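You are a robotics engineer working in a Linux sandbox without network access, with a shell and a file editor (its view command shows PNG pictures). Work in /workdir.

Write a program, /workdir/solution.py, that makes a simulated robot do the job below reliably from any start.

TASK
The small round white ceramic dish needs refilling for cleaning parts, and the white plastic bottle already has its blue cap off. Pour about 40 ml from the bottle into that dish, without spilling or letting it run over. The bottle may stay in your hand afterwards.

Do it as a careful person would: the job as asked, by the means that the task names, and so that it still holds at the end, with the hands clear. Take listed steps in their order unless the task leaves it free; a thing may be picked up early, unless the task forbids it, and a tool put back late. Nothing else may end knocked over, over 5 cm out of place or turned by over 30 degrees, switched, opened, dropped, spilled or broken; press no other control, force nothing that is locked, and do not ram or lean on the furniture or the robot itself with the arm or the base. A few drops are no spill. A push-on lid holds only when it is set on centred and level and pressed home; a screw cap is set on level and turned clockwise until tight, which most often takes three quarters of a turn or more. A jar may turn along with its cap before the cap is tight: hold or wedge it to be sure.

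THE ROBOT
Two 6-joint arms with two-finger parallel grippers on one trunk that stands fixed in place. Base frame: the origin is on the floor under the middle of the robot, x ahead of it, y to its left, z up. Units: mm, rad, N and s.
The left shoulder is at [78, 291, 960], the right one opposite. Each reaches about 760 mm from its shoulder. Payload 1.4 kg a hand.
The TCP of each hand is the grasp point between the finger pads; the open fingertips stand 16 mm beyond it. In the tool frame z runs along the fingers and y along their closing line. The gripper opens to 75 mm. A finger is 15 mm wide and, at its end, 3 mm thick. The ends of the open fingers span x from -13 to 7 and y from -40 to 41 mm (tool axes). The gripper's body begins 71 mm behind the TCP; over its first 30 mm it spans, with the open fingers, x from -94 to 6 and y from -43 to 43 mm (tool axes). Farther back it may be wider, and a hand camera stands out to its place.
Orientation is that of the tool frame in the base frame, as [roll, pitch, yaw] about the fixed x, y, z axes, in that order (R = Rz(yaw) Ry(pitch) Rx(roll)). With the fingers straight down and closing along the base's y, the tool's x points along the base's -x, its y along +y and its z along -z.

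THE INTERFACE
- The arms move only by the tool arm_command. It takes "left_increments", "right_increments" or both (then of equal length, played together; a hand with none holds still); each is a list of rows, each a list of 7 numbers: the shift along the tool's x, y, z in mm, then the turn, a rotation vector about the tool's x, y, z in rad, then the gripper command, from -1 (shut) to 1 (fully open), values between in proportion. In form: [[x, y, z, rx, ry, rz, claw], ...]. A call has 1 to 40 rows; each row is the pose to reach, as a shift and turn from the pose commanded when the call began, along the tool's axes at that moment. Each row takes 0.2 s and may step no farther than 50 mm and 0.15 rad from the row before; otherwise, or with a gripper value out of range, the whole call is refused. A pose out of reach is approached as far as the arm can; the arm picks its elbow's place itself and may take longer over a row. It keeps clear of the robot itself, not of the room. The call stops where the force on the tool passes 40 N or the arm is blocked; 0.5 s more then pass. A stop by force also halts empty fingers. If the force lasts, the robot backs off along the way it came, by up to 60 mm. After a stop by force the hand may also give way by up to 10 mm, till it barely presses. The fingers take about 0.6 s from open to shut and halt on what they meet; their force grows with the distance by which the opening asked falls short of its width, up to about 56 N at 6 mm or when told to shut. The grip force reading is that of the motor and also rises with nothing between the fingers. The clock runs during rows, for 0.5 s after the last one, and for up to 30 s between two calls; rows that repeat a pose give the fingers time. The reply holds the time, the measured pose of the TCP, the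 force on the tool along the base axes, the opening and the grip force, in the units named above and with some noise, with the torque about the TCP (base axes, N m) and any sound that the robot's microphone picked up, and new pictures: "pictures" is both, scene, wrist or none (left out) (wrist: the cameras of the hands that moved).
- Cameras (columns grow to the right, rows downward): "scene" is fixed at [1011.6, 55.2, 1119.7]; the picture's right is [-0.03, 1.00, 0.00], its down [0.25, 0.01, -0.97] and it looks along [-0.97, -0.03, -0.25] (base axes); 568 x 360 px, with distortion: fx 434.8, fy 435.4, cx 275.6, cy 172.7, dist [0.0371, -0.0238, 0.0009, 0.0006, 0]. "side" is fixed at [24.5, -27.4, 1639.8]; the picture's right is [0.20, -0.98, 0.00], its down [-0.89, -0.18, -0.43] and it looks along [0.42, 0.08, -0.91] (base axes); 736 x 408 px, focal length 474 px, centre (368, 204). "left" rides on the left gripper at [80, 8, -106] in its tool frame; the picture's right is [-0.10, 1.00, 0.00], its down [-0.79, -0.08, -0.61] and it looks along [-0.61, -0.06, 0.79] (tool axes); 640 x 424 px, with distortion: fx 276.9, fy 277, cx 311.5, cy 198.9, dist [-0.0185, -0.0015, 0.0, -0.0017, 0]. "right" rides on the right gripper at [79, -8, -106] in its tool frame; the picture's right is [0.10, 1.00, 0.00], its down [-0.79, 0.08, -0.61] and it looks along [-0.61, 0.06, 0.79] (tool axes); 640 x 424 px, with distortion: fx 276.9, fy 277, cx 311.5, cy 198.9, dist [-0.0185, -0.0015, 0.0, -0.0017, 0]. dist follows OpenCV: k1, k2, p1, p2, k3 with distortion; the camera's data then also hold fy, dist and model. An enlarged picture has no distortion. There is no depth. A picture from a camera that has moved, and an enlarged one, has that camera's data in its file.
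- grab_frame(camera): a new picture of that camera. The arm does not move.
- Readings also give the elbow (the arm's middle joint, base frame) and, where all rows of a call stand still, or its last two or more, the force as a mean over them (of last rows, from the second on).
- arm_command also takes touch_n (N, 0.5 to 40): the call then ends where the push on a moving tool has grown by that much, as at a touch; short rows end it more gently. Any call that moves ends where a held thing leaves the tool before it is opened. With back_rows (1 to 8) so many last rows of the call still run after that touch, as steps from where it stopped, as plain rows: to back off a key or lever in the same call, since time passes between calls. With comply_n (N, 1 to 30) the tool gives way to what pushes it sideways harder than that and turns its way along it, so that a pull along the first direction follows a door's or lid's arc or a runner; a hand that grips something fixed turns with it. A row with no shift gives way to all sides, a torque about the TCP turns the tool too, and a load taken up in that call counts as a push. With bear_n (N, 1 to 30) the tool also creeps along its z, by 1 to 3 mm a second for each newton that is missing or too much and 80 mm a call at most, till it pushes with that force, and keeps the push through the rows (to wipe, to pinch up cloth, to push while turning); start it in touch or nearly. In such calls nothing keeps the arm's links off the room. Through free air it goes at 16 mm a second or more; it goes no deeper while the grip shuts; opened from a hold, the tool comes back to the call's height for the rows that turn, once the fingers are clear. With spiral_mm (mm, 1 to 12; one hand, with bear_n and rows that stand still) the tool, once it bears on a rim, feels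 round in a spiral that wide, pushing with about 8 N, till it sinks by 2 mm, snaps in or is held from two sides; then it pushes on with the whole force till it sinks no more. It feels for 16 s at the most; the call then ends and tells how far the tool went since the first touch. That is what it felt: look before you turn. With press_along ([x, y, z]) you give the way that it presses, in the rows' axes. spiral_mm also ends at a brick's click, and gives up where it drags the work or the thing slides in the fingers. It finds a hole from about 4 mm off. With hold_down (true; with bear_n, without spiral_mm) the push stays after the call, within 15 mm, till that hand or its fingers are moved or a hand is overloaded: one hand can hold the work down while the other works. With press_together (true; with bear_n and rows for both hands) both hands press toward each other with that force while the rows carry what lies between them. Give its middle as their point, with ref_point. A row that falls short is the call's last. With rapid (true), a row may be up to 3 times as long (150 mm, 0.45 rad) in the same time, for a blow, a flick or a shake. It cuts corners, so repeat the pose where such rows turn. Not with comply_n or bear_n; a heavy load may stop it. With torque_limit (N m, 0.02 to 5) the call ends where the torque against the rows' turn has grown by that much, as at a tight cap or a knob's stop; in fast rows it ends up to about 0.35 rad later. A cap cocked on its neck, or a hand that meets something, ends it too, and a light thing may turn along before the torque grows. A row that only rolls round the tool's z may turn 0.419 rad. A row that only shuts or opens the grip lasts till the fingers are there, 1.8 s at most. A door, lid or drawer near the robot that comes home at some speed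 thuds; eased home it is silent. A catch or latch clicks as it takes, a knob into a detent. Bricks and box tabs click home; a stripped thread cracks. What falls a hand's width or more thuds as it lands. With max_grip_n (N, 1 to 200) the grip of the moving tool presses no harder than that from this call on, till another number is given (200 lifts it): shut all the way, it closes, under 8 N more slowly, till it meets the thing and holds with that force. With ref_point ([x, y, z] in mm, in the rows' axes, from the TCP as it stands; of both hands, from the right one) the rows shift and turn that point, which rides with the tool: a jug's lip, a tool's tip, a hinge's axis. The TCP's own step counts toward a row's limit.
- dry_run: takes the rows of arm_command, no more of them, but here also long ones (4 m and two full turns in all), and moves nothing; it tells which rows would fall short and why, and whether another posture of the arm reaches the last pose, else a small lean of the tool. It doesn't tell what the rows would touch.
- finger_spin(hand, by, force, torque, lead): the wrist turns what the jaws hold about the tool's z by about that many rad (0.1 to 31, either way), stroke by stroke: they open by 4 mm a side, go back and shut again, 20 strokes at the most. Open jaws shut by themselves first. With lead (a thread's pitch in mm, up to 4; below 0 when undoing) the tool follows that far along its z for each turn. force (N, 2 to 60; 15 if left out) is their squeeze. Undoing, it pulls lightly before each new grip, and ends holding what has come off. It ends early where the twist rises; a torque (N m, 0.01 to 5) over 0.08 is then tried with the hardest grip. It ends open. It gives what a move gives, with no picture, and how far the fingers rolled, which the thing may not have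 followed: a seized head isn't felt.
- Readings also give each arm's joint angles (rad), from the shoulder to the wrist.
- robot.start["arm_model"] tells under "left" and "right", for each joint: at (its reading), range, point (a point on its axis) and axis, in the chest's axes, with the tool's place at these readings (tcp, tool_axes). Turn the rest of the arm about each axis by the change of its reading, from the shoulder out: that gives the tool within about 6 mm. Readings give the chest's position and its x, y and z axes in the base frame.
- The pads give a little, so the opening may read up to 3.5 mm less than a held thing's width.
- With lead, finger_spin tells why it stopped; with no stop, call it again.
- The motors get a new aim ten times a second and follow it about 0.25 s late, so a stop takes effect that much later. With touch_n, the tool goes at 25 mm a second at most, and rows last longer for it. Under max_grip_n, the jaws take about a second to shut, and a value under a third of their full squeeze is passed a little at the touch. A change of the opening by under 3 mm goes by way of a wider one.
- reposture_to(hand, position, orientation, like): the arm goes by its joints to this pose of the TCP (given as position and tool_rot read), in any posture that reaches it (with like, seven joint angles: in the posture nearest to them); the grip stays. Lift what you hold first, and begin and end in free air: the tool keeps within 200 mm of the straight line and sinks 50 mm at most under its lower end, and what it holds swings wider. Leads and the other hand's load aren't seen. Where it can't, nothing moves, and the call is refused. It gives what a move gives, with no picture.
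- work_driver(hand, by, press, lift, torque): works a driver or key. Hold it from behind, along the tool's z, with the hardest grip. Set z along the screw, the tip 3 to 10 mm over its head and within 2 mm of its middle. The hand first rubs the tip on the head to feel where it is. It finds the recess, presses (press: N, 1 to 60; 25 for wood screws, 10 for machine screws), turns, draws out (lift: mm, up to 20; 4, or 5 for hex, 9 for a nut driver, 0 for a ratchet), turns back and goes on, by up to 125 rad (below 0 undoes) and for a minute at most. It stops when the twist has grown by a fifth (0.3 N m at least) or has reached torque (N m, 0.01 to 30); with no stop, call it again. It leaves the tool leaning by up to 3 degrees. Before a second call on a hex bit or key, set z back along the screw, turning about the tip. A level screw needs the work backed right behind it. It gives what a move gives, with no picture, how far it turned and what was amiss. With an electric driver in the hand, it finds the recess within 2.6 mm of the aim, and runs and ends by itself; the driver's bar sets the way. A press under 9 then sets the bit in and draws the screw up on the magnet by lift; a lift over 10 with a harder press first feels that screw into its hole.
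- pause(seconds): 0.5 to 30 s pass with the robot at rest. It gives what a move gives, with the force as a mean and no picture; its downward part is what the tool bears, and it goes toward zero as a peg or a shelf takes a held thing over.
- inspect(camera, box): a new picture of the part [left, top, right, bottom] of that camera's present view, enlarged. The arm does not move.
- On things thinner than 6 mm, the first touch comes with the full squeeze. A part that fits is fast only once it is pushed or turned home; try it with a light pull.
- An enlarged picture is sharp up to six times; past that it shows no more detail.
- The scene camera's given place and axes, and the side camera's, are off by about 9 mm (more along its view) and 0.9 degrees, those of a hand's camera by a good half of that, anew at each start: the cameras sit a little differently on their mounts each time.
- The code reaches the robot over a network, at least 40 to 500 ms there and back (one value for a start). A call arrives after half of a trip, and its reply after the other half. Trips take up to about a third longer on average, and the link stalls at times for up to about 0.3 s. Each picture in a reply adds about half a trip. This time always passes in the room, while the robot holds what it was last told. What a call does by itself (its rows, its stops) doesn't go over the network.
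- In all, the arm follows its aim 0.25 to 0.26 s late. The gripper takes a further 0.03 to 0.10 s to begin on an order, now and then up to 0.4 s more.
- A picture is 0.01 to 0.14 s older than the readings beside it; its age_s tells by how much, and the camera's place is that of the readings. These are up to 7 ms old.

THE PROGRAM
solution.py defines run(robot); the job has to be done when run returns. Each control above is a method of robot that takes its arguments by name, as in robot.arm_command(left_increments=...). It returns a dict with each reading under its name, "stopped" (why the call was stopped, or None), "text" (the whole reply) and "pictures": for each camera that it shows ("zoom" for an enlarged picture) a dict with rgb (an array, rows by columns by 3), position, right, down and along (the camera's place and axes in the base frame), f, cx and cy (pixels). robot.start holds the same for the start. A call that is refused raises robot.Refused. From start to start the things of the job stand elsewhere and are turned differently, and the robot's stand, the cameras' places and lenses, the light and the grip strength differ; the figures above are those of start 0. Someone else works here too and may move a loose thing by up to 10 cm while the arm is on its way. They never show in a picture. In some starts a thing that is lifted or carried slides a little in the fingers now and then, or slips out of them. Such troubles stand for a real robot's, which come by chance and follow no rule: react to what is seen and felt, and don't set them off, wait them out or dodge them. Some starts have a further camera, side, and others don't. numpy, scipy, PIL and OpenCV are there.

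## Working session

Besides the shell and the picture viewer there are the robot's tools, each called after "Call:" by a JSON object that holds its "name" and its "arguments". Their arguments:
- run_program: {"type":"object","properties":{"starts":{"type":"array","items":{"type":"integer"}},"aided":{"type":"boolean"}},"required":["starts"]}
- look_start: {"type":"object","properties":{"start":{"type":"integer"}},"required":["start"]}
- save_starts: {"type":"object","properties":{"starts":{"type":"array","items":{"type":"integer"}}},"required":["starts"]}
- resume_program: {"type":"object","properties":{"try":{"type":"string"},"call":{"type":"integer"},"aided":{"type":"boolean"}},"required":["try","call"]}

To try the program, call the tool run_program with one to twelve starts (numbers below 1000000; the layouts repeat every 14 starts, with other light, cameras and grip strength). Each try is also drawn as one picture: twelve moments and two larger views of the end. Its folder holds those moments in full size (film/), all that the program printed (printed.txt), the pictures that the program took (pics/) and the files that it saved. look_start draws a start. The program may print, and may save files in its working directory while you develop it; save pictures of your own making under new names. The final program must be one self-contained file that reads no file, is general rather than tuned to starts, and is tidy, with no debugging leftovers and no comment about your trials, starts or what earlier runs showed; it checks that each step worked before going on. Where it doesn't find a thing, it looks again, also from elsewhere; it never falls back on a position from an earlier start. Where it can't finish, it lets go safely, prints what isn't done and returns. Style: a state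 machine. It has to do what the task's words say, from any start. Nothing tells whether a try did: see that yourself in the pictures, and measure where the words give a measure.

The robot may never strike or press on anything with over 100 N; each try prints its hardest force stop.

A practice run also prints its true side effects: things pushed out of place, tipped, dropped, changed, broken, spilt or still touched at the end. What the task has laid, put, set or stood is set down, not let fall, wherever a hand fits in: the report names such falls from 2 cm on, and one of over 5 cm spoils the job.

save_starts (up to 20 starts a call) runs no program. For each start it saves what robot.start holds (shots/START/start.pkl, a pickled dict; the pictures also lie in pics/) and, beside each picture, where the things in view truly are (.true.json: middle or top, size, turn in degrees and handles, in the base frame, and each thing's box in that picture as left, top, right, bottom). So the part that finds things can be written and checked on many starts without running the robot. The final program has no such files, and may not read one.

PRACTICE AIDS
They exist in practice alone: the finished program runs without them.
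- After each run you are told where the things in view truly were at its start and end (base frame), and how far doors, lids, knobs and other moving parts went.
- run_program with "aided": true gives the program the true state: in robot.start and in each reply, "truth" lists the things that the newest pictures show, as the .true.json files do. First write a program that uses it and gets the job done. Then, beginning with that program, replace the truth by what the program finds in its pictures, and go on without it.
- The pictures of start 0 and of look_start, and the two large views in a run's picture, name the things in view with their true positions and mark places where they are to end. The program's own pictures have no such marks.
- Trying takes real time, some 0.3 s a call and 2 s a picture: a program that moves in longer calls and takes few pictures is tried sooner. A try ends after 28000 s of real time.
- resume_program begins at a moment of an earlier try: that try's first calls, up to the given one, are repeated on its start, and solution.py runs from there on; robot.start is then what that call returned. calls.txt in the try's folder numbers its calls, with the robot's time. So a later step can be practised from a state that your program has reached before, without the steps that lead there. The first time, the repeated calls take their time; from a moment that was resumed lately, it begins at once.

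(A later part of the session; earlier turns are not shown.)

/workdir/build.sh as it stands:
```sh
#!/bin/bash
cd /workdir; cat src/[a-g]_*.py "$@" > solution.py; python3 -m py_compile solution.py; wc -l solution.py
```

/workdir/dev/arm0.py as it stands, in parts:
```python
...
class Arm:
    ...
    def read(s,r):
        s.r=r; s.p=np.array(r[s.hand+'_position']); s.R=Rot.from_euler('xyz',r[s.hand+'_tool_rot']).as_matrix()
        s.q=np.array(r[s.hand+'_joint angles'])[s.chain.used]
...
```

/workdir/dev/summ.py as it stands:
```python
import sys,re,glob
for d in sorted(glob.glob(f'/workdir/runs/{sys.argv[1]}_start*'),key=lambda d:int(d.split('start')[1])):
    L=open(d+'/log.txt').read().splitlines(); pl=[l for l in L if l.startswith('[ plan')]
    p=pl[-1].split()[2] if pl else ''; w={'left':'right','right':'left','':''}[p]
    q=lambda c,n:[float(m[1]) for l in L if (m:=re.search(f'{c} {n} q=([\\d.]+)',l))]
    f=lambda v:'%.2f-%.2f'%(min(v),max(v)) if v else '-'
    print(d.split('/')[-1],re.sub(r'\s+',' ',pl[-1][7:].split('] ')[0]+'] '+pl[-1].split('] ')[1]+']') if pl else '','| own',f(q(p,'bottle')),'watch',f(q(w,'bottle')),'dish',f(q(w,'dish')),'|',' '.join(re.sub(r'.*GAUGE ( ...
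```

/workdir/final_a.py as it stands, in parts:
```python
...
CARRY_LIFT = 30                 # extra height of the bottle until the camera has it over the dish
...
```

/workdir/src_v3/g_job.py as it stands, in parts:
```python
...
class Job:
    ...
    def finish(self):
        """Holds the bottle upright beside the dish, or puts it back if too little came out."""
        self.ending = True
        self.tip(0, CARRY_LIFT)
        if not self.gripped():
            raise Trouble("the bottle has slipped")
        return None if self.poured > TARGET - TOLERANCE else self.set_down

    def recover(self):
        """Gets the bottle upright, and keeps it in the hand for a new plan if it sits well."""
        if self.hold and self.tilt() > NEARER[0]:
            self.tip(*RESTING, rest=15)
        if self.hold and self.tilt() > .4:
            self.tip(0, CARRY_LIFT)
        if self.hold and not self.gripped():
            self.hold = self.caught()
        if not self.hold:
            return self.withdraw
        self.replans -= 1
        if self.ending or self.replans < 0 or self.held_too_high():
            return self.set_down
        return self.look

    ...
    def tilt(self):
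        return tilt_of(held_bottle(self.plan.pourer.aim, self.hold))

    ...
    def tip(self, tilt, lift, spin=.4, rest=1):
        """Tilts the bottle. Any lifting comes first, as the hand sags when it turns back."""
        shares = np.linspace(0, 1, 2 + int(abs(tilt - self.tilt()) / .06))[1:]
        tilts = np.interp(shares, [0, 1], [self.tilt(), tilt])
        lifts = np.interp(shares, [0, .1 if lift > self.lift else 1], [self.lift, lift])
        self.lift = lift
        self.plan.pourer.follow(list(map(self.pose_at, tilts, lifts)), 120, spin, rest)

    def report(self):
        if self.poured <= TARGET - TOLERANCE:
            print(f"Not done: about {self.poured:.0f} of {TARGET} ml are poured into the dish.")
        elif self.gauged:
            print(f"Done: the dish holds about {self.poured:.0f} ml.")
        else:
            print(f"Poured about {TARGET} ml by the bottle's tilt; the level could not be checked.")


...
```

Call:
{"name": "run_program", "arguments": {"starts": [1042,1014,1007,1008,1009,1010,1011,1012]}}

```text
start 1042: the program ran to its end; ended at 103 s after 64 calls; force stops 0; side effects: none; picture: runs/032_start1042/film.png
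truly, at the start (base frame, mm): alcohol bottle middle [692.0, -28.0, 841.0], turned -62.0 degrees; cleaning dish middle [605.0, 30.0, 794.0], turned 166.0 degrees
truly, at the end (base frame, mm): alcohol bottle middle [642.0, -32.0, 898.0], turned -26.0 degrees; cleaning dish middle [605.0, 30.0, 794.0], turned 166.0 degrees; alcohol bottle cap middle [650.0, 220.0, 787.0], turned 90.0 degrees; orange right-turning propeller middle [861.0, -42.0, 783.0], turned -134.0 degrees; capacitor middle [871.0, -151.0, 790.0], turned -170.0 degrees; orange left-turning propeller middle [876.0, 100.0, 783.0], turned -171.0 degrees; spare battery connector middle [913.0, -153.0, 784.0], turned 131.0 degrees; purple battery plug middle [939.0, -150.0, 784.0], turned 96.0 degrees; battery lead middle [926.0, -211.0, 790.0]; purple standoff middle [955.0, -154.0, 783.0], turned 90.0 degrees; green left-turning propeller middle [965.0, 9.0, 783.0], turned 152.0 degrees; battery lead middle [934.0, -211.0, 790.0]; purple flight battery middle [920.0, -295.0, 795.0], turned -92.0 degrees; white parts tray middle [1026.0, 224.0, 797.0], turned 92.0 degrees; green right-turning propeller middle [1047.0, -87.0, 783.0], turned 115.0 degrees; arm switch middle [1074.0, 21.0, 854.0], turned to -16.0 degrees (shut -16.0, open 16.0)
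truly, parts that move: beeper switch turns from -16 (shut) to 16 (open) degrees: -16 at the start, -16 to -16 on the way, -16 at the end; arm switch turns from -16 (shut) to 16 (open) degrees: -16 at the start, -16 to -16 on the way, -16 at the end
Done: the dish holds about 39 ml.

start 1014: the program ran to its end; ended at 119 s after 66 calls; force stops 0; side effects: none; picture: runs/032_start1014/film.png
truly, at the start (base frame, mm): alcohol bottle middle [692.0, -28.0, 841.0], turned -62.0 degrees; cleaning dish middle [605.0, 30.0, 794.0], turned 166.0 degrees
truly, at the end (base frame, mm): alcohol bottle middle [644.0, -35.0, 892.0], turned -24.0 degrees; cleaning dish middle [605.0, 30.0, 794.0], turned 166.0 degrees; alcohol bottle cap middle [650.0, 220.0, 787.0], turned 90.0 degrees; orange right-turning propeller middle [861.0, -42.0, 783.0], turned -134.0 degrees; capacitor middle [871.0, -151.0, 790.0], turned -170.0 degrees; orange left-turning propeller middle [876.0, 100.0, 783.0], turned -171.0 degrees; spare battery connector middle [913.0, -153.0, 784.0], turned 131.0 degrees; purple battery plug middle [939.0, -150.0, 784.0], turned 96.0 degrees; battery lead middle [926.0, -211.0, 790.0]; purple standoff middle [955.0, -154.0, 783.0], turned 90.0 degrees; green left-turning propeller middle [965.0, 9.0, 783.0], turned 152.0 degrees; battery lead middle [934.0, -211.0, 790.0]; purple flight battery middle [920.0, -295.0, 795.0], turned -92.0 degrees; white parts tray middle [1026.0, 224.0, 797.0], turned 92.0 degrees; green right-turning propeller middle [1047.0, -87.0, 783.0], turned 115.0 degrees; arm switch middle [1074.0, 21.0, 854.0], turned to -16.0 degrees (shut -16.0, open 16.0)
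truly, parts that move: transmitter model wheel turns from 0 (shut) to 360 (open) degrees: -0 at the start, -0 to -0 on the way, -0 at the end; arm switch turns from -16 (shut) to 16 (open) degrees: -16 at the start, -16 to -16 on the way, -16 at the end
Done: the dish holds about 41 ml.

start 1007: the program ran to its end; ended at 316 s after 141 calls; force stops 0; side effects: none; picture: runs/032_start1007/film.png
truly, at the start (base frame, mm): alcohol bottle middle [429.0, 76.0, 841.0], turned -42.0 degrees; cleaning dish middle [421.0, -194.0, 794.0], turned -158.0 degrees; alcohol bottle cap middle [400.0, 170.0, 787.0], turned 90.0 degrees; capacitor middle [621.0, -201.0, 790.0], turned -170.0 degrees; orange right-turning propeller middle [611.0, -92.0, 783.0], turned -134.0 degrees; spare battery connector middle [663.0, -203.0, 784.0], turned 131.0 degrees
truly, at the end (base frame, mm): alcohol bottle middle [490.0, -150.0, 886.0], turned -82.0 degrees; cleaning dish middle [421.0, -194.0, 794.0], turned -158.0 degrees; capacitor middle [621.0, -201.0, 790.0], turned -170.0 degrees; orange right-turning propeller middle [611.0, -92.0, 783.0], turned -134.0 degrees; spare battery connector middle [663.0, -203.0, 784.0], turned 131.0 degrees; battery charger plug middle [602.0, -510.0, 828.0], turned 90.0 degrees; purple flight battery middle [670.0, -345.0, 795.0], turned -92.0 degrees; purple battery plug middle [689.0, -201.0, 784.0], turned 96.0 degrees; battery lead middle [676.0, -261.0, 790.0]; battery lead middle [683.0, -261.0, 790.0]; purple standoff middle [705.0, -204.0, 783.0], turned 90.0 degrees; battery charger cord middle [685.0, -488.0, 802.0]; orange left-turning propeller middle [626.0, 50.0, 783.0], turned -171.0 degrees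; green left-turning propeller middle [715.0, -42.0, 783.0], turned 152.0 degrees; charger start key middle [770.0, -365.0, 828.0], slid to -0.0 (shut 0.0, open 2.0); soldering station plug middle [602.0, -610.0, 828.0], turned 90.0 degrees
truly, parts that move: charger mode switch turns from -18 (shut) to 18 (open) degrees: -18 at the start, -18 to -18 on the way, -18 at the end; charge current dial turns from 0 (shut) to 120 (open) degrees: 0 at the start, 0 to 0 on the way, 0 at the end; charger start key slides from 0 (shut) to 2 (open) mm: -0 at the start, -0 to -0 on the way, -0 at the end
Trouble in step grasp: the bottle has slipped.
Trouble in step grasp: the bottle has slipped.
   SHORT left hand out of reach, approached as far as the arm can row 11 (row 11: the arm is stretched; short by 4.0 mm and 0.017 rad) [0.66, 1.216, 0.0, 0.431, 0.744, 0.716, -0.738] [-0.021, 0.625, 0.0, 1.229, 1.162, 1.183, -1.108]
Trouble in step align: the right camera doesn't show the bottle where it should be.
Done: the dish holds about 39 ml.

start 1008: the program ran to its end; ended at 128 s after 75 calls; force stops 0; side effects: none; picture: runs/032_start1008/film.png
truly, at the start (base frame, mm): alcohol bottle middle [325.0, 30.0, 841.0], turned 86.0 degrees; cleaning dish middle [492.0, 45.0, 794.0], turned -80.0 degrees; alcohol bottle cap middle [400.0, 170.0, 787.0], turned 90.0 degrees; orange left-turning propeller middle [626.0, 50.0, 783.0], turned -171.0 degrees; orange right-turning propeller middle [611.0, -92.0, 783.0], turned -134.0 degrees; capacitor middle [621.0, -201.0, 790.0], turned -170.0 degrees
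truly, at the end (base frame, mm): alcohol bottle middle [426.0, 11.0, 870.0], turned 151.0 degrees; cleaning dish middle [492.0, 45.0, 794.0], turned -80.0 degrees; alcohol bottle cap middle [400.0, 170.0, 787.0], turned 90.0 degrees; orange right-turning propeller middle [611.0, -92.0, 783.0], turned -134.0 degrees; orange left-turning propeller middle [626.0, 50.0, 783.0], turned -171.0 degrees; capacitor middle [621.0, -201.0, 790.0], turned -170.0 degrees; green left-turning propeller middle [715.0, -42.0, 783.0], turned 152.0 degrees; spare battery connector middle [663.0, -203.0, 784.0], turned 131.0 degrees; purple battery plug middle [689.0, -201.0, 784.0], turned 96.0 degrees; purple standoff middle [705.0, -204.0, 783.0], turned 90.0 degrees; battery lead middle [676.0, -261.0, 790.0]; battery lead middle [683.0, -261.0, 790.0]; green right-turning propeller middle [797.0, -137.0, 783.0], turned 115.0 degrees; drone transmitter middle [844.0, 29.0, 799.0], turned 93.0 degrees; purple flight battery middle [670.0, -345.0, 795.0], turned -92.0 degrees; battery checker middle [795.0, -268.0, 793.0], turned 90.0 degrees
truly, parts that move: transmitter model wheel turns from 0 (shut) to 360 (open) degrees: -0 at the start, -0 to -0 on the way, -0 at the end; roll stick turns from 0 (shut) to 22 (open) degrees: -0 at the start, -0 to -0 on the way, -0 at the end; arm switch turns from -16 (shut) to 16 (open) degrees: -16 at the start, -16 to -16 on the way, -16 at the end
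Done: the dish holds about 43 ml.

start 1009: the program ran to its end; ended at 117 s after 65 calls; force stops 0; side effects: none; picture: runs/032_start1009/film.png
truly, at the start (base frame, mm): alcohol bottle middle [500.0, 27.0, 841.0], turned 103.0 degrees; cleaning dish middle [408.0, -65.0, 794.0], turned 172.0 degrees; alcohol bottle cap middle [400.0, 170.0, 787.0], turned 90.0 degrees; capacitor middle [621.0, -201.0, 790.0], turned -170.0 degrees; orange right-turning propeller middle [611.0, -92.0, 783.0], turned -134.0 degrees; orange left-turning propeller middle [626.0, 50.0, 783.0], turned -171.0 degrees; spare battery connector middle [663.0, -203.0, 784.0], turned 131.0 degrees
truly, at the end (base frame, mm): alcohol bottle middle [335.0, -79.0, 883.0], turned 100.0 degrees; cleaning dish middle [408.0, -65.0, 794.0], turned 172.0 degrees; alcohol bottle cap middle [400.0, 170.0, 787.0], turned 90.0 degrees; orange right-turning propeller middle [611.0, -92.0, 783.0], turned -134.0 degrees; spare battery connector middle [663.0, -203.0, 784.0], turned 131.0 degrees; battery lead middle [676.0, -261.0, 790.0]; purple battery plug middle [689.0, -201.0, 784.0], turned 96.0 degrees; battery lead middle [683.0, -261.0, 790.0]; purple standoff middle [705.0, -204.0, 783.0], turned 90.0 degrees; purple flight battery middle [670.0, -345.0, 795.0], turned -92.0 degrees; orange left-turning propeller middle [626.0, 50.0, 783.0], turned -171.0 degrees; green left-turning propeller middle [715.0, -42.0, 783.0], turned 152.0 degrees; charger start key middle [770.0, -365.0, 828.0], slid to -0.0 (shut 0.0, open 2.0); battery charger plug middle [602.0, -510.0, 828.0], turned 90.0 degrees; green right-turning propeller middle [797.0, -137.0, 783.0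], turned 115.0 degrees; battery checker middle [795.0, -268.0, 793.0], turned 90.0 degrees
truly, parts that move: charger start key slides from 0 (shut) to 2 (open) mm: -0 at the start, -0 to -0 on the way, -0 at the end; arm switch turns from -16 (shut) to 16 (open) degrees: -16 at the start, -16 to -16 on the way, -16 at the end; transmitter model wheel turns from 0 (shut) to 360 (open) degrees: -0 at the start, -0 to -0 on the way, -0 at the end; beeper switch turns from -16 (shut) to 16 (open) degrees: -16 at the start, -16 to -16 on the way, -16 at the end
Done: the dish holds about 38 ml.

start 1010: the program ran to its end; ended at 98 s after 65 calls; force stops 0; side effects: none; picture: runs/032_start1010/film.png
truly, at the start (base frame, mm): alcohol bottle middle [477.0, 68.0, 841.0], turned 69.0 degrees; cleaning dish middle [504.0, -58.0, 794.0], turned 105.0 degrees; alcohol bottle cap middle [450.0, 170.0, 787.0], turned 90.0 degrees; capacitor middle [671.0, -201.0, 790.0], turned -170.0 degrees; orange right-turning propeller middle [661.0, -92.0, 783.0], turned -134.0 degrees
truly, at the end (base frame, mm): alcohol bottle middle [568.0, -12.0, 892.0], turned 16.0 degrees; cleaning dish middle [504.0, -58.0, 794.0], turned 105.0 degrees; orange right-turning propeller middle [661.0, -92.0, 783.0], turned -134.0 degrees; capacitor middle [671.0, -201.0, 790.0], turned -170.0 degrees; orange left-turning propeller middle [676.0, 50.0, 783.0], turned -171.0 degrees; spare battery connector middle [713.0, -203.0, 784.0], turned 131.0 degrees; purple battery plug middle [739.0, -201.0, 784.0], turned 96.0 degrees; battery lead middle [726.0, -261.0, 790.0]; battery lead middle [733.0, -261.0, 790.0]; purple standoff middle [755.0, -204.0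, 783.0], turned 90.0 degrees; green left-turning propeller middle [765.0, -42.0, 783.0], turned 152.0 degrees; alcohol bottle cap middle [450.0, 170.0, 787.0], turned 90.0 degrees; purple flight battery middle [720.0, -345.0, 795.0], turned -92.0 degrees; arm switch middle [874.0, -30.0, 854.0], turned to -16.0 degrees (shut -16.0, open 16.0); green right-turning propeller middle [847.0, -137.0, 783.0], turned 115.0 degrees; transmitter model wheel middle [878.0, 28.0, 847.0], turned to -0.0 degrees (shut 0.0, open 360.0)
truly, parts that move: transmitter model wheel turns from 0 (shut) to 360 (open) degrees: -0 at the start, -0 to -0 on the way, -0 at the end; arm switch turns from -16 (shut) to 16 (open) degrees: -16 at the start, -16 to -16 on the way, -16 at the end
Done: the dish holds about 43 ml.

start 1011: the program ran to its end; ended at 103 s after 66 calls; force stops 0; side effects: none; picture: runs/032_start1011/film.png
truly, at the start (base frame, mm): alcohol bottle middle [473.0, 233.0, 841.0], turned 178.0 degrees; cleaning dish middle [431.0, 92.0, 794.0], turned 77.0 degrees; alcohol bottle cap middle [400.0, 220.0, 787.0], turned 90.0 degrees; battery charger plug middle [602.0, -460.0, 828.0], turned 90.0 degrees; capacitor middle [621.0, -151.0, 790.0], turned -170.0 degrees; purple flight battery middle [670.0, -295.0, 795.0], turned -92.0 degrees; battery lead middle [676.0, -211.0, 790.0]; battery lead middle [683.0, -211.0, 790.0]; spare battery connector middle [663.0, -153.0, 784.0], turned 131.0 degrees; battery charger cord middle [685.0, -438.0, 802.0]; soldering station plug middle [602.0, -560.0, 828.0], turned 90.0 degrees; purple battery plug middle [689.0, -151.0, 784.0], turned 96.0 degrees; orange right-turning propeller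 middle [611.0, -42.0, 783.0], turned -134.0 degrees; charger start key middle [770.0, -315.0, 828.0], slid to -0.0 (shut 0.0, open 2.0); soldering station cord middle [675.0, -559.0, 806.0]; battery charger middle [790.0, -350.0, 809.0], turned 90.0 degrees
truly, at the end (base frame, mm): alcohol bottle middle [364.0, 52.0, 897.0], turned -152.0 degrees; cleaning dish middle [431.0, 92.0, 794.0], turned 77.0 degrees; alcohol bottle cap middle [400.0, 220.0, 787.0], turned 90.0 degrees; orange right-turning propeller middle [611.0, -42.0, 783.0], turned -134.0 degrees; orange left-turning propeller middle [626.0, 100.0, 783.0], turned -171.0 degrees; capacitor middle [621.0, -151.0, 790.0], turned -170.0 degrees; green left-turning propeller middle [715.0, 8.0, 783.0], turned 152.0 degrees; spare battery connector middle [663.0, -153.0, 784.0], turned 131.0 degrees; purple battery plug middle [689.0, -151.0, 784.0], turned 96.0 degrees; purple standoff middle [705.0, -154.0, 783.0], turned 90.0 degrees; battery lead middle [676.0, -211.0, 790.0]; battery lead middle [683.0, -211.0, 790.0]; transmitter model wheel middle [828.0, 78.0, 847.0], turned to -0.0 degrees (shut 0.0, open 360.0); green right-turning propeller middle [797.0, -87.0, 783.0], turned 115.0 degrees; throttle stick middle [856.0, 38.0, 822.0], turned to -24.0 degrees (shut -24.0, open 24.0); yaw stick middle [867.0, 38.0, 832.0], turned to -0.0 degrees (shut 0.0, open 22.0)
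truly, parts that move: charger start key slides from 0 (shut) to 2 (open) mm: -0 at the start, -0 to -0 on the way, -0 at the end; arm switch turns from -16 (shut) to 16 (open) degrees: -16 at the start, -16 to -16 on the way, -16 at the end; transmitter model wheel turns from 0 (shut) to 360 (open) degrees: -0 at the start, -0 to -0 on the way, -0 at the end; beeper switch turns from -16 (shut) to 16 (open) degrees: -16 at the start, -16 to -16 on the way, -16 at the end; throttle stick turns from -24 (shut) to 24 (open) degrees: -24 at the start, -24 to -24 on the way, -24 at the end; yaw stick turns from 0 (shut) to 22 (open) degrees: -0 at the start, -0 to -0 on the way, -0 at the end
Done: the dish holds about 38 ml.

start 1012: the program ran to its end; ended at 118 s after 68 calls; force stops 0; side effects: none; picture: runs/032_start1012/film.png
truly, at the start (base frame, mm): alcohol bottle middle [475.0, 56.0, 841.0], turned 21.0 degrees; cleaning dish middle [461.0, -67.0, 794.0], turned 8.0 degrees; alcohol bottle cap middle [400.0, 120.0, 787.0], turned 90.0 degrees; orange right-turning propeller middle [611.0, -142.0, 783.0], turned -134.0 degrees; capacitor middle [621.0, -251.0, 790.0], turned -170.0 degrees; orange left-turning propeller middle [626.0, 0.0, 783.0], turned -171.0 degrees; spare battery connector middle [663.0, -253.0, 784.0], turned 131.0 degrees
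truly, at the end (base frame, mm): alcohol bottle middle [383.0, -88.0, 876.0], turned 19.0 degrees; cleaning dish middle [461.0, -67.0, 794.0], turned 8.0 degrees; orange right-turning propeller middle [611.0, -142.0, 783.0], turned -134.0 degrees; capacitor middle [621.0, -251.0, 790.0], turned -170.0 degrees; alcohol bottle cap middle [400.0, 120.0, 787.0], turned 90.0 degrees; spare battery connector middle [663.0, -253.0, 784.0], turned 131.0 degrees; purple battery plug middle [689.0, -251.0, 784.0], turned 96.0 degrees; purple standoff middle [705.0, -254.0, 783.0], turned 90.0 degrees; orange left-turning propeller middle [626.0, 0.0, 783.0], turned -171.0 degrees; battery lead middle [684.0, -311.0, 790.0]; green left-turning propeller middle [715.0, -91.0, 783.0], turned 152.0 degrees; purple flight battery middle [670.0, -395.0, 795.0], turned -92.0 degrees; green right-turning propeller middle [797.0, -187.0, 783.0], turned 115.0 degrees; battery checker middle [795.0, -318.0, 793.0], turned 90.0 degrees; transmitter model wheel middle [828.0, -21.0, 847.0], turned to -0.0 degrees (shut 0.0, open 360.0); beeper switch middle [818.0, 36.0, 854.0], turned to -16.0 degrees (shut -16.0, open 16.0)
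truly, parts that move: transmitter model wheel turns from 0 (shut) to 360 (open) degrees: -0 at the start, -0 to -0 on the way, -0 at the end; throttle stick turns from -24 (shut) to 24 (open) degrees: -24 at the start, -24 to -24 on the way, -24 at the end; yaw stick turns from 0 (shut) to 22 (open) degrees: -0 at the start, -0 to -0 on the way, -0 at the end; arm switch turns from -16 (shut) to 16 (open) degrees: -16 at the start, -16 to -16 on the way, -16 at the end; beeper switch turns from -16 (shut) to 16 (open) degrees: -16 at the start, -16 to -16 on the way, -16 at the end
Done: the dish holds about 43 ml.
```

```bash
cd /workdir; python3 dev/summ.py 032; grep -E "plan|Trouble" runs/032_start1007/log.txt | cut -c1-140;  awk '/== carry/{f=1} f' runs/032_start1007/log.txt | cut -c1-135 | head -42
```

```text
032_start1007 left -1.67 grasp None pour [-144.7 60. ] 16.3 [-0.3 0.4 1.6 1. 0.7 -1.7]] | own 0.57-0.86 watch 0.63-0.86 dish 0.86-0.94 | 28.3(0)@87.1 39.4(0)@89.5 read 87.4 89.5
032_start1008 left -1.17 grasp [-76.6 30. ] pour [ 28.3 -40. ] | own 0.63-0.92 watch 0.74-0.83 dish 0.90-0.94 | 22.4(0)@87.1 36.5(0)@90.2 43.5(0)@90.9 read 87.0 90.2 91.1
032_start1009 left -0.92 grasp [-30.6 30. ] pour [ 14.9 -50. ] | own 0.65-0.94 watch 0.88-0.91 dish 0.83-0.94 | 24.9(0)@87.1 38.4(0)@90.2 read 86.9 89.6
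032_start1010 left -1.40 grasp [-28.2 30. ] pour [-143.6 60. ] | own 0.51-0.80 watch 0.72-0.85 dish 0.86-0.99 | 28.3(0)@87.1 42.5(0)@89.5 read 87.3 89.8
032_start1011 left -1.31 grasp [-17.7 30. ] pour [ 32.7 -20. ] | own 0.55-0.82 watch 0.83-0.85 dish 0.90-0.95 | 26.5(0)@87.1 38.4(0)@89.9 read 87.2 89.5
032_start1012 left -0.88 grasp [-31.1 30. ] pour [ 16.8 -50. ] | own 0.66-0.83 watch 0.81-0.90 dish 0.86-0.92 | 23.9(0)@87.1 42.5(0)@90.2 read 86.8 90.3
032_start1014 right -1.80 grasp [23.8 30. ] pour [122. -60.] | own 0.51-0.88 watch 0.76-0.89 dish 0.88-0.95 | 28.3(0)@87.1 40.6(0)@89.5 read 87.4 89.6
032_start1042 right -2.66 grasp [23.1 23. ] pour [120.9 -60. ] | own 0.58-0.84 watch 0.73-0.82 dish 0.90-0.96 | 28.3(0)@87.1 38.7(0)@89.5 read 87.3 89.3
[ plan left -1.41 grasp [-60.4  30. ] pour [-160.9   60. ] 14.5 [-0.   0.7  1.2  1.2  1.2 -1.1]
Trouble in step grasp: the bottle has slipped.
[ plan left -1.40 grasp [-51.2  30. ] pour [-160.9   60. ] 14.5 [-0.   0.7  1.2  1.2  1.2 -1.1]
Trouble in step grasp: the bottle has slipped.
[ plan left -1.39 grasp [-51.6  30. ] pour [-160.9   60. ] 14.5 [-0.   0.7  1.2  1.2  1.2 -1.1]
Trouble in step align: the right camera doesn't show the bottle where it should be.
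[ plan left -1.67 grasp None pour [-144.7   60. ] 16.3 [-0.3  0.4  1.6  1.   0.7 -1.7]
== carry [83 210s]
[85 210s] right dish q=0.89 mid [ 411.7 -197.2  794.2] d [-0.1 -0.1  0.2] tilt 0.0 dax 0.0 | 
   SHORT left hand out of reach, approached as far as the arm can row 11 (row 11: the arm is stretched; short by 4.0 mm and 0.017 rad) 
[89 216s] right dish q=0.87 mid [ 411.6 -197.2  794.1] d [-0.1  0.  -0.1] tilt 0.1 dax 0.1 | 
== align [90 222s]
== check_hold [91 224s]
[92 224s] left bottle q=0.73 mid [ 465.7 -178.6  881.9] d [1.3 0.7 0.4] tilt 58.3 dax 0.3 | 
   hold [ 5.4 -0.9 69.8] [ 0.6 28.6  0.2] 42.2
[94 224s] right dish q=0.86 mid [ 411.6 -197.3  794.1] d [-0.  -0.   0.1] tilt 0.1 dax 0.1 | 
[95 224s] right bottle q=0.63 mid [ 452.5 -180.2  880. ] d [-13.3  -1.6  -2.3] tilt 62.4 dax 4.9 | 
[96 224s] right bottle q=0.65 mid [ 452.4 -180.1  880. ] d [-13.3  -1.5  -2.2] tilt 62.4 dax 4.9 | 
Trouble in step align: the right camera doesn't show the bottle where it should be.
== recover [96 224s]
== look [97 233s]
[99 233s] right dish q=0.87 mid [ 411.6 -197.1  794.1] d [-0.9  0.4  0.1] tilt 0.1 dax 0.1 | 
== choose [99 233s]
[ plan left -1.67 grasp None pour [-144.7   60. ] 16.3 [-0.3  0.4  1.6  1.   0.7 -1.7]
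== watch [99 233s]
[102 248s] right dish q=0.91 mid [ 435.4 -207.6  785.1] d [ 23.8 -10.8  -8.9] tilt 9.1 dax 9.1 | 
== carry [102 248s]
[104 248s] right dish q=0.91 mid [ 412.5 -199.9  794. ] d [-0.1 -0.  -0. ] tilt 0.0 dax 0.0 | 
[108 255s] right dish q=0.88 mid [ 412.5 -199.9  794. ] d [ 0. -0. -0.] tilt 0.0 dax 0.0 | 
== align [109 261s]
== check_hold [110 262s]
[111 262s] left bottle q=0.76 mid [ 458.8 -166.7  881.1] d [-0.7  0.6  0.1] tilt 57.7 dax 0.9 | 
   hold [ 5.4 -0.9 69.8] [ 0.6 28.6  0.2] 42.1
[113 262s] right dish q=0.90 mid [ 412.5 -199.8  793.9] d [-0.  0. -0.] tilt 0.0 dax 0.0 | 
[114 262s] right bottle q=0.79 mid [ 446.8 -171.   879.9] d [-12.7  -3.6  -1.4] tilt 61.9 dax 3.8 | 
== check_hold [115 267s]
[116 267s] left bottle q=0.68 mid [ 464.9 -166.5  860.1] d [-0.5  0.8 -0. ] tilt 60.7 dax 1.0 | 
   hold [ 6.4 -0.4 69.8] [ 0.5 29.6  0.1] 42.1
[118 267s] right dish q=0.92 mid [ 412.5 -199.9  793.9] d [-0. -0.  0.] tilt 0.0 dax 0.0 | 
[119 267s] right bottle q=0.83 mid [ 451.5 -171.1  858.7] d [-0.7 -1.1 -0.5] tilt 65.1 dax 1.0 | 
== check_hold [120 272s]
[121 272s] left bottle q=0.67 mid [ 472.7 -163.7  846.4] d [ 0.3 -0.1  0.1] tilt 67.4 dax 0.4 | 
   hold [ 6.4 -0.4 69.8] [ 0.5 29.6  0.1] 42.1
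[123 272s] right dish q=0.94 mid [ 412.7 -199.7  794.1] d [0.2 0.1 0.1] tilt 0.1 dax 0.1 | 
[124 272s] right bottle q=0.86 mid [ 460.3 -166.2  845.2] d [0.8 1.9 0.2] tilt 72.0 dax 0.4 | 
== pour [124 272s]
[ DOSE asked 87.1 read 87.4 [ 1.1  0.4 -2.2] mis [-12.   -4.6  -1.8] [ 3.  -3.3  1.2] mid [ 458.6 -167.8  854.2]
== gauge [127 286s]
[130 289s] right dish q=0.92 mid [ 412.6 -199.7  794.1] d [-0.1  0.  -0. ] tilt 0.1 dax 0.1 | 
```

```bash
cd /workdir; python3 - <<'E'
def sub(path,old,new):
    s=open(path).read(); assert s.count(old)==1,(path,old,s.count(old)); open(path,'w').write(s.replace(old,new))
sub('src/g_job.py','''        self.ending = True
        self.tip(0, CARRY_LIFT)
''','''        self.ending = True
        self.tip_upright()
''')
sub('src/g_job.py','''        if self.hold and self.tilt() > .4:
            self.tip(0, CARRY_LIFT)
''','''        if self.hold and self.tilt() > .4:
            self.tip_upright()
''')
sub('src/g_job.py','''    def report(self):''','''    def tip_upright(self):
        """Turns the bottle upright beside the dish, as far as the arm reaches."""
        with suppress(OutOfReach):
            self.tip(0, CARRY_LIFT)

    def report(self):''')
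E
./build.sh; awk 'length>100' solution.py; python3 -m pyflakes solution.py 2>&1 | head; diff final_a.py solution.py; cp solution.py final_b.py
```

```text
1118 solution.py
python3.13: No module named pyflakes
35a36,39
> class OutOfReach(Trouble):
>     """An arm has gone only as far as it can stretch."""
> 
> 
79a84,89
> def differ(one, other, distance, angle):
>     """Whether two tool poses are farther apart than a distance or an angle."""
>     return (norm(one.position - other.position) > distance
>             or norm(rotation_vector(one.rotation @ other.rotation.T)) > angle)
> 
> 
568c578,580
<                 raise Trouble(f"the {self.name} arm stopped: {reply['stopped'] or 'out of reach'}")
---
>                 if reply["stopped"]:
>                     raise Trouble(f"the {self.name} arm stopped: {reply['stopped']}")
>                 raise OutOfReach(f"the {self.name} arm fell short")
577c589,590
<         """Moves to a tool pose and makes up for what the soft joints leave undone."""
---
>         """Moves to a tool pose and makes up for what the soft joints leave undone.
>         At full stretch it is enough to come near."""
580,581c593,595
<             self.follow([goal], speed)
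<             if norm(self.tool.position - goal.position) < within:
---
>             with suppress(OutOfReach):
>                 self.follow([goal], speed)
>             if not differ(self.tool, goal, within, .15):
582a597,598
>         if differ(self.tool, goal, 20, .15):
>             raise Trouble(f"the {self.name} arm has not got to its goal")
655,660d670
< def differ(one, other, distance, angle):
<     """Whether two tool poses are farther apart than a distance or an angle."""
<     return (norm(one.position - other.position) > distance
<             or norm(rotation_vector(one.rotation @ other.rotation.T)) > angle)
< 
< 
703c713
<     """The arm's best way to take the bottle with a grip, if it has one."""
---
>     """The arm's best way to take the bottle with a grip, with reach to spare, if it has one."""
708c718
<     score = -(2 * lack(slack, .4) + .2 * aside ** 2
---
>     score = -(2 * lack(slack, .4) + 6 * lack(postures[-1, :, ELBOW], 1.4) + .2 * aside ** 2
908c918
<         """Takes the upright bottle to the dish's side."""
---
>         """Takes the upright bottle to the dish's side and begins to tilt it."""
912a923
>         arm.misreading = np.array([-too_high * UP, np.zeros(3)])
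914c925
<         arm.aim = self.pose_at(0, CARRY_LIFT)
---
>         arm.take_bearings()
915a927,928
>         self.tip(*RESTING)
>         arm.take_bearings()
924,925c937
<             if sightings:
<                 arm.take_bearings()
---
>             arm.take_bearings()
973c985
<         self.tip(0, CARRY_LIFT)
---
>         self.tip_upright()
983c995
<             self.tip(0, CARRY_LIFT)
---
>             self.tip_upright()
1089a1102,1106
> 
>     def tip_upright(self):
>         """Turns the bottle upright beside the dish, as far as the arm reaches."""
>         with suppress(OutOfReach):
>             self.tip(0, CARRY_LIFT)
```

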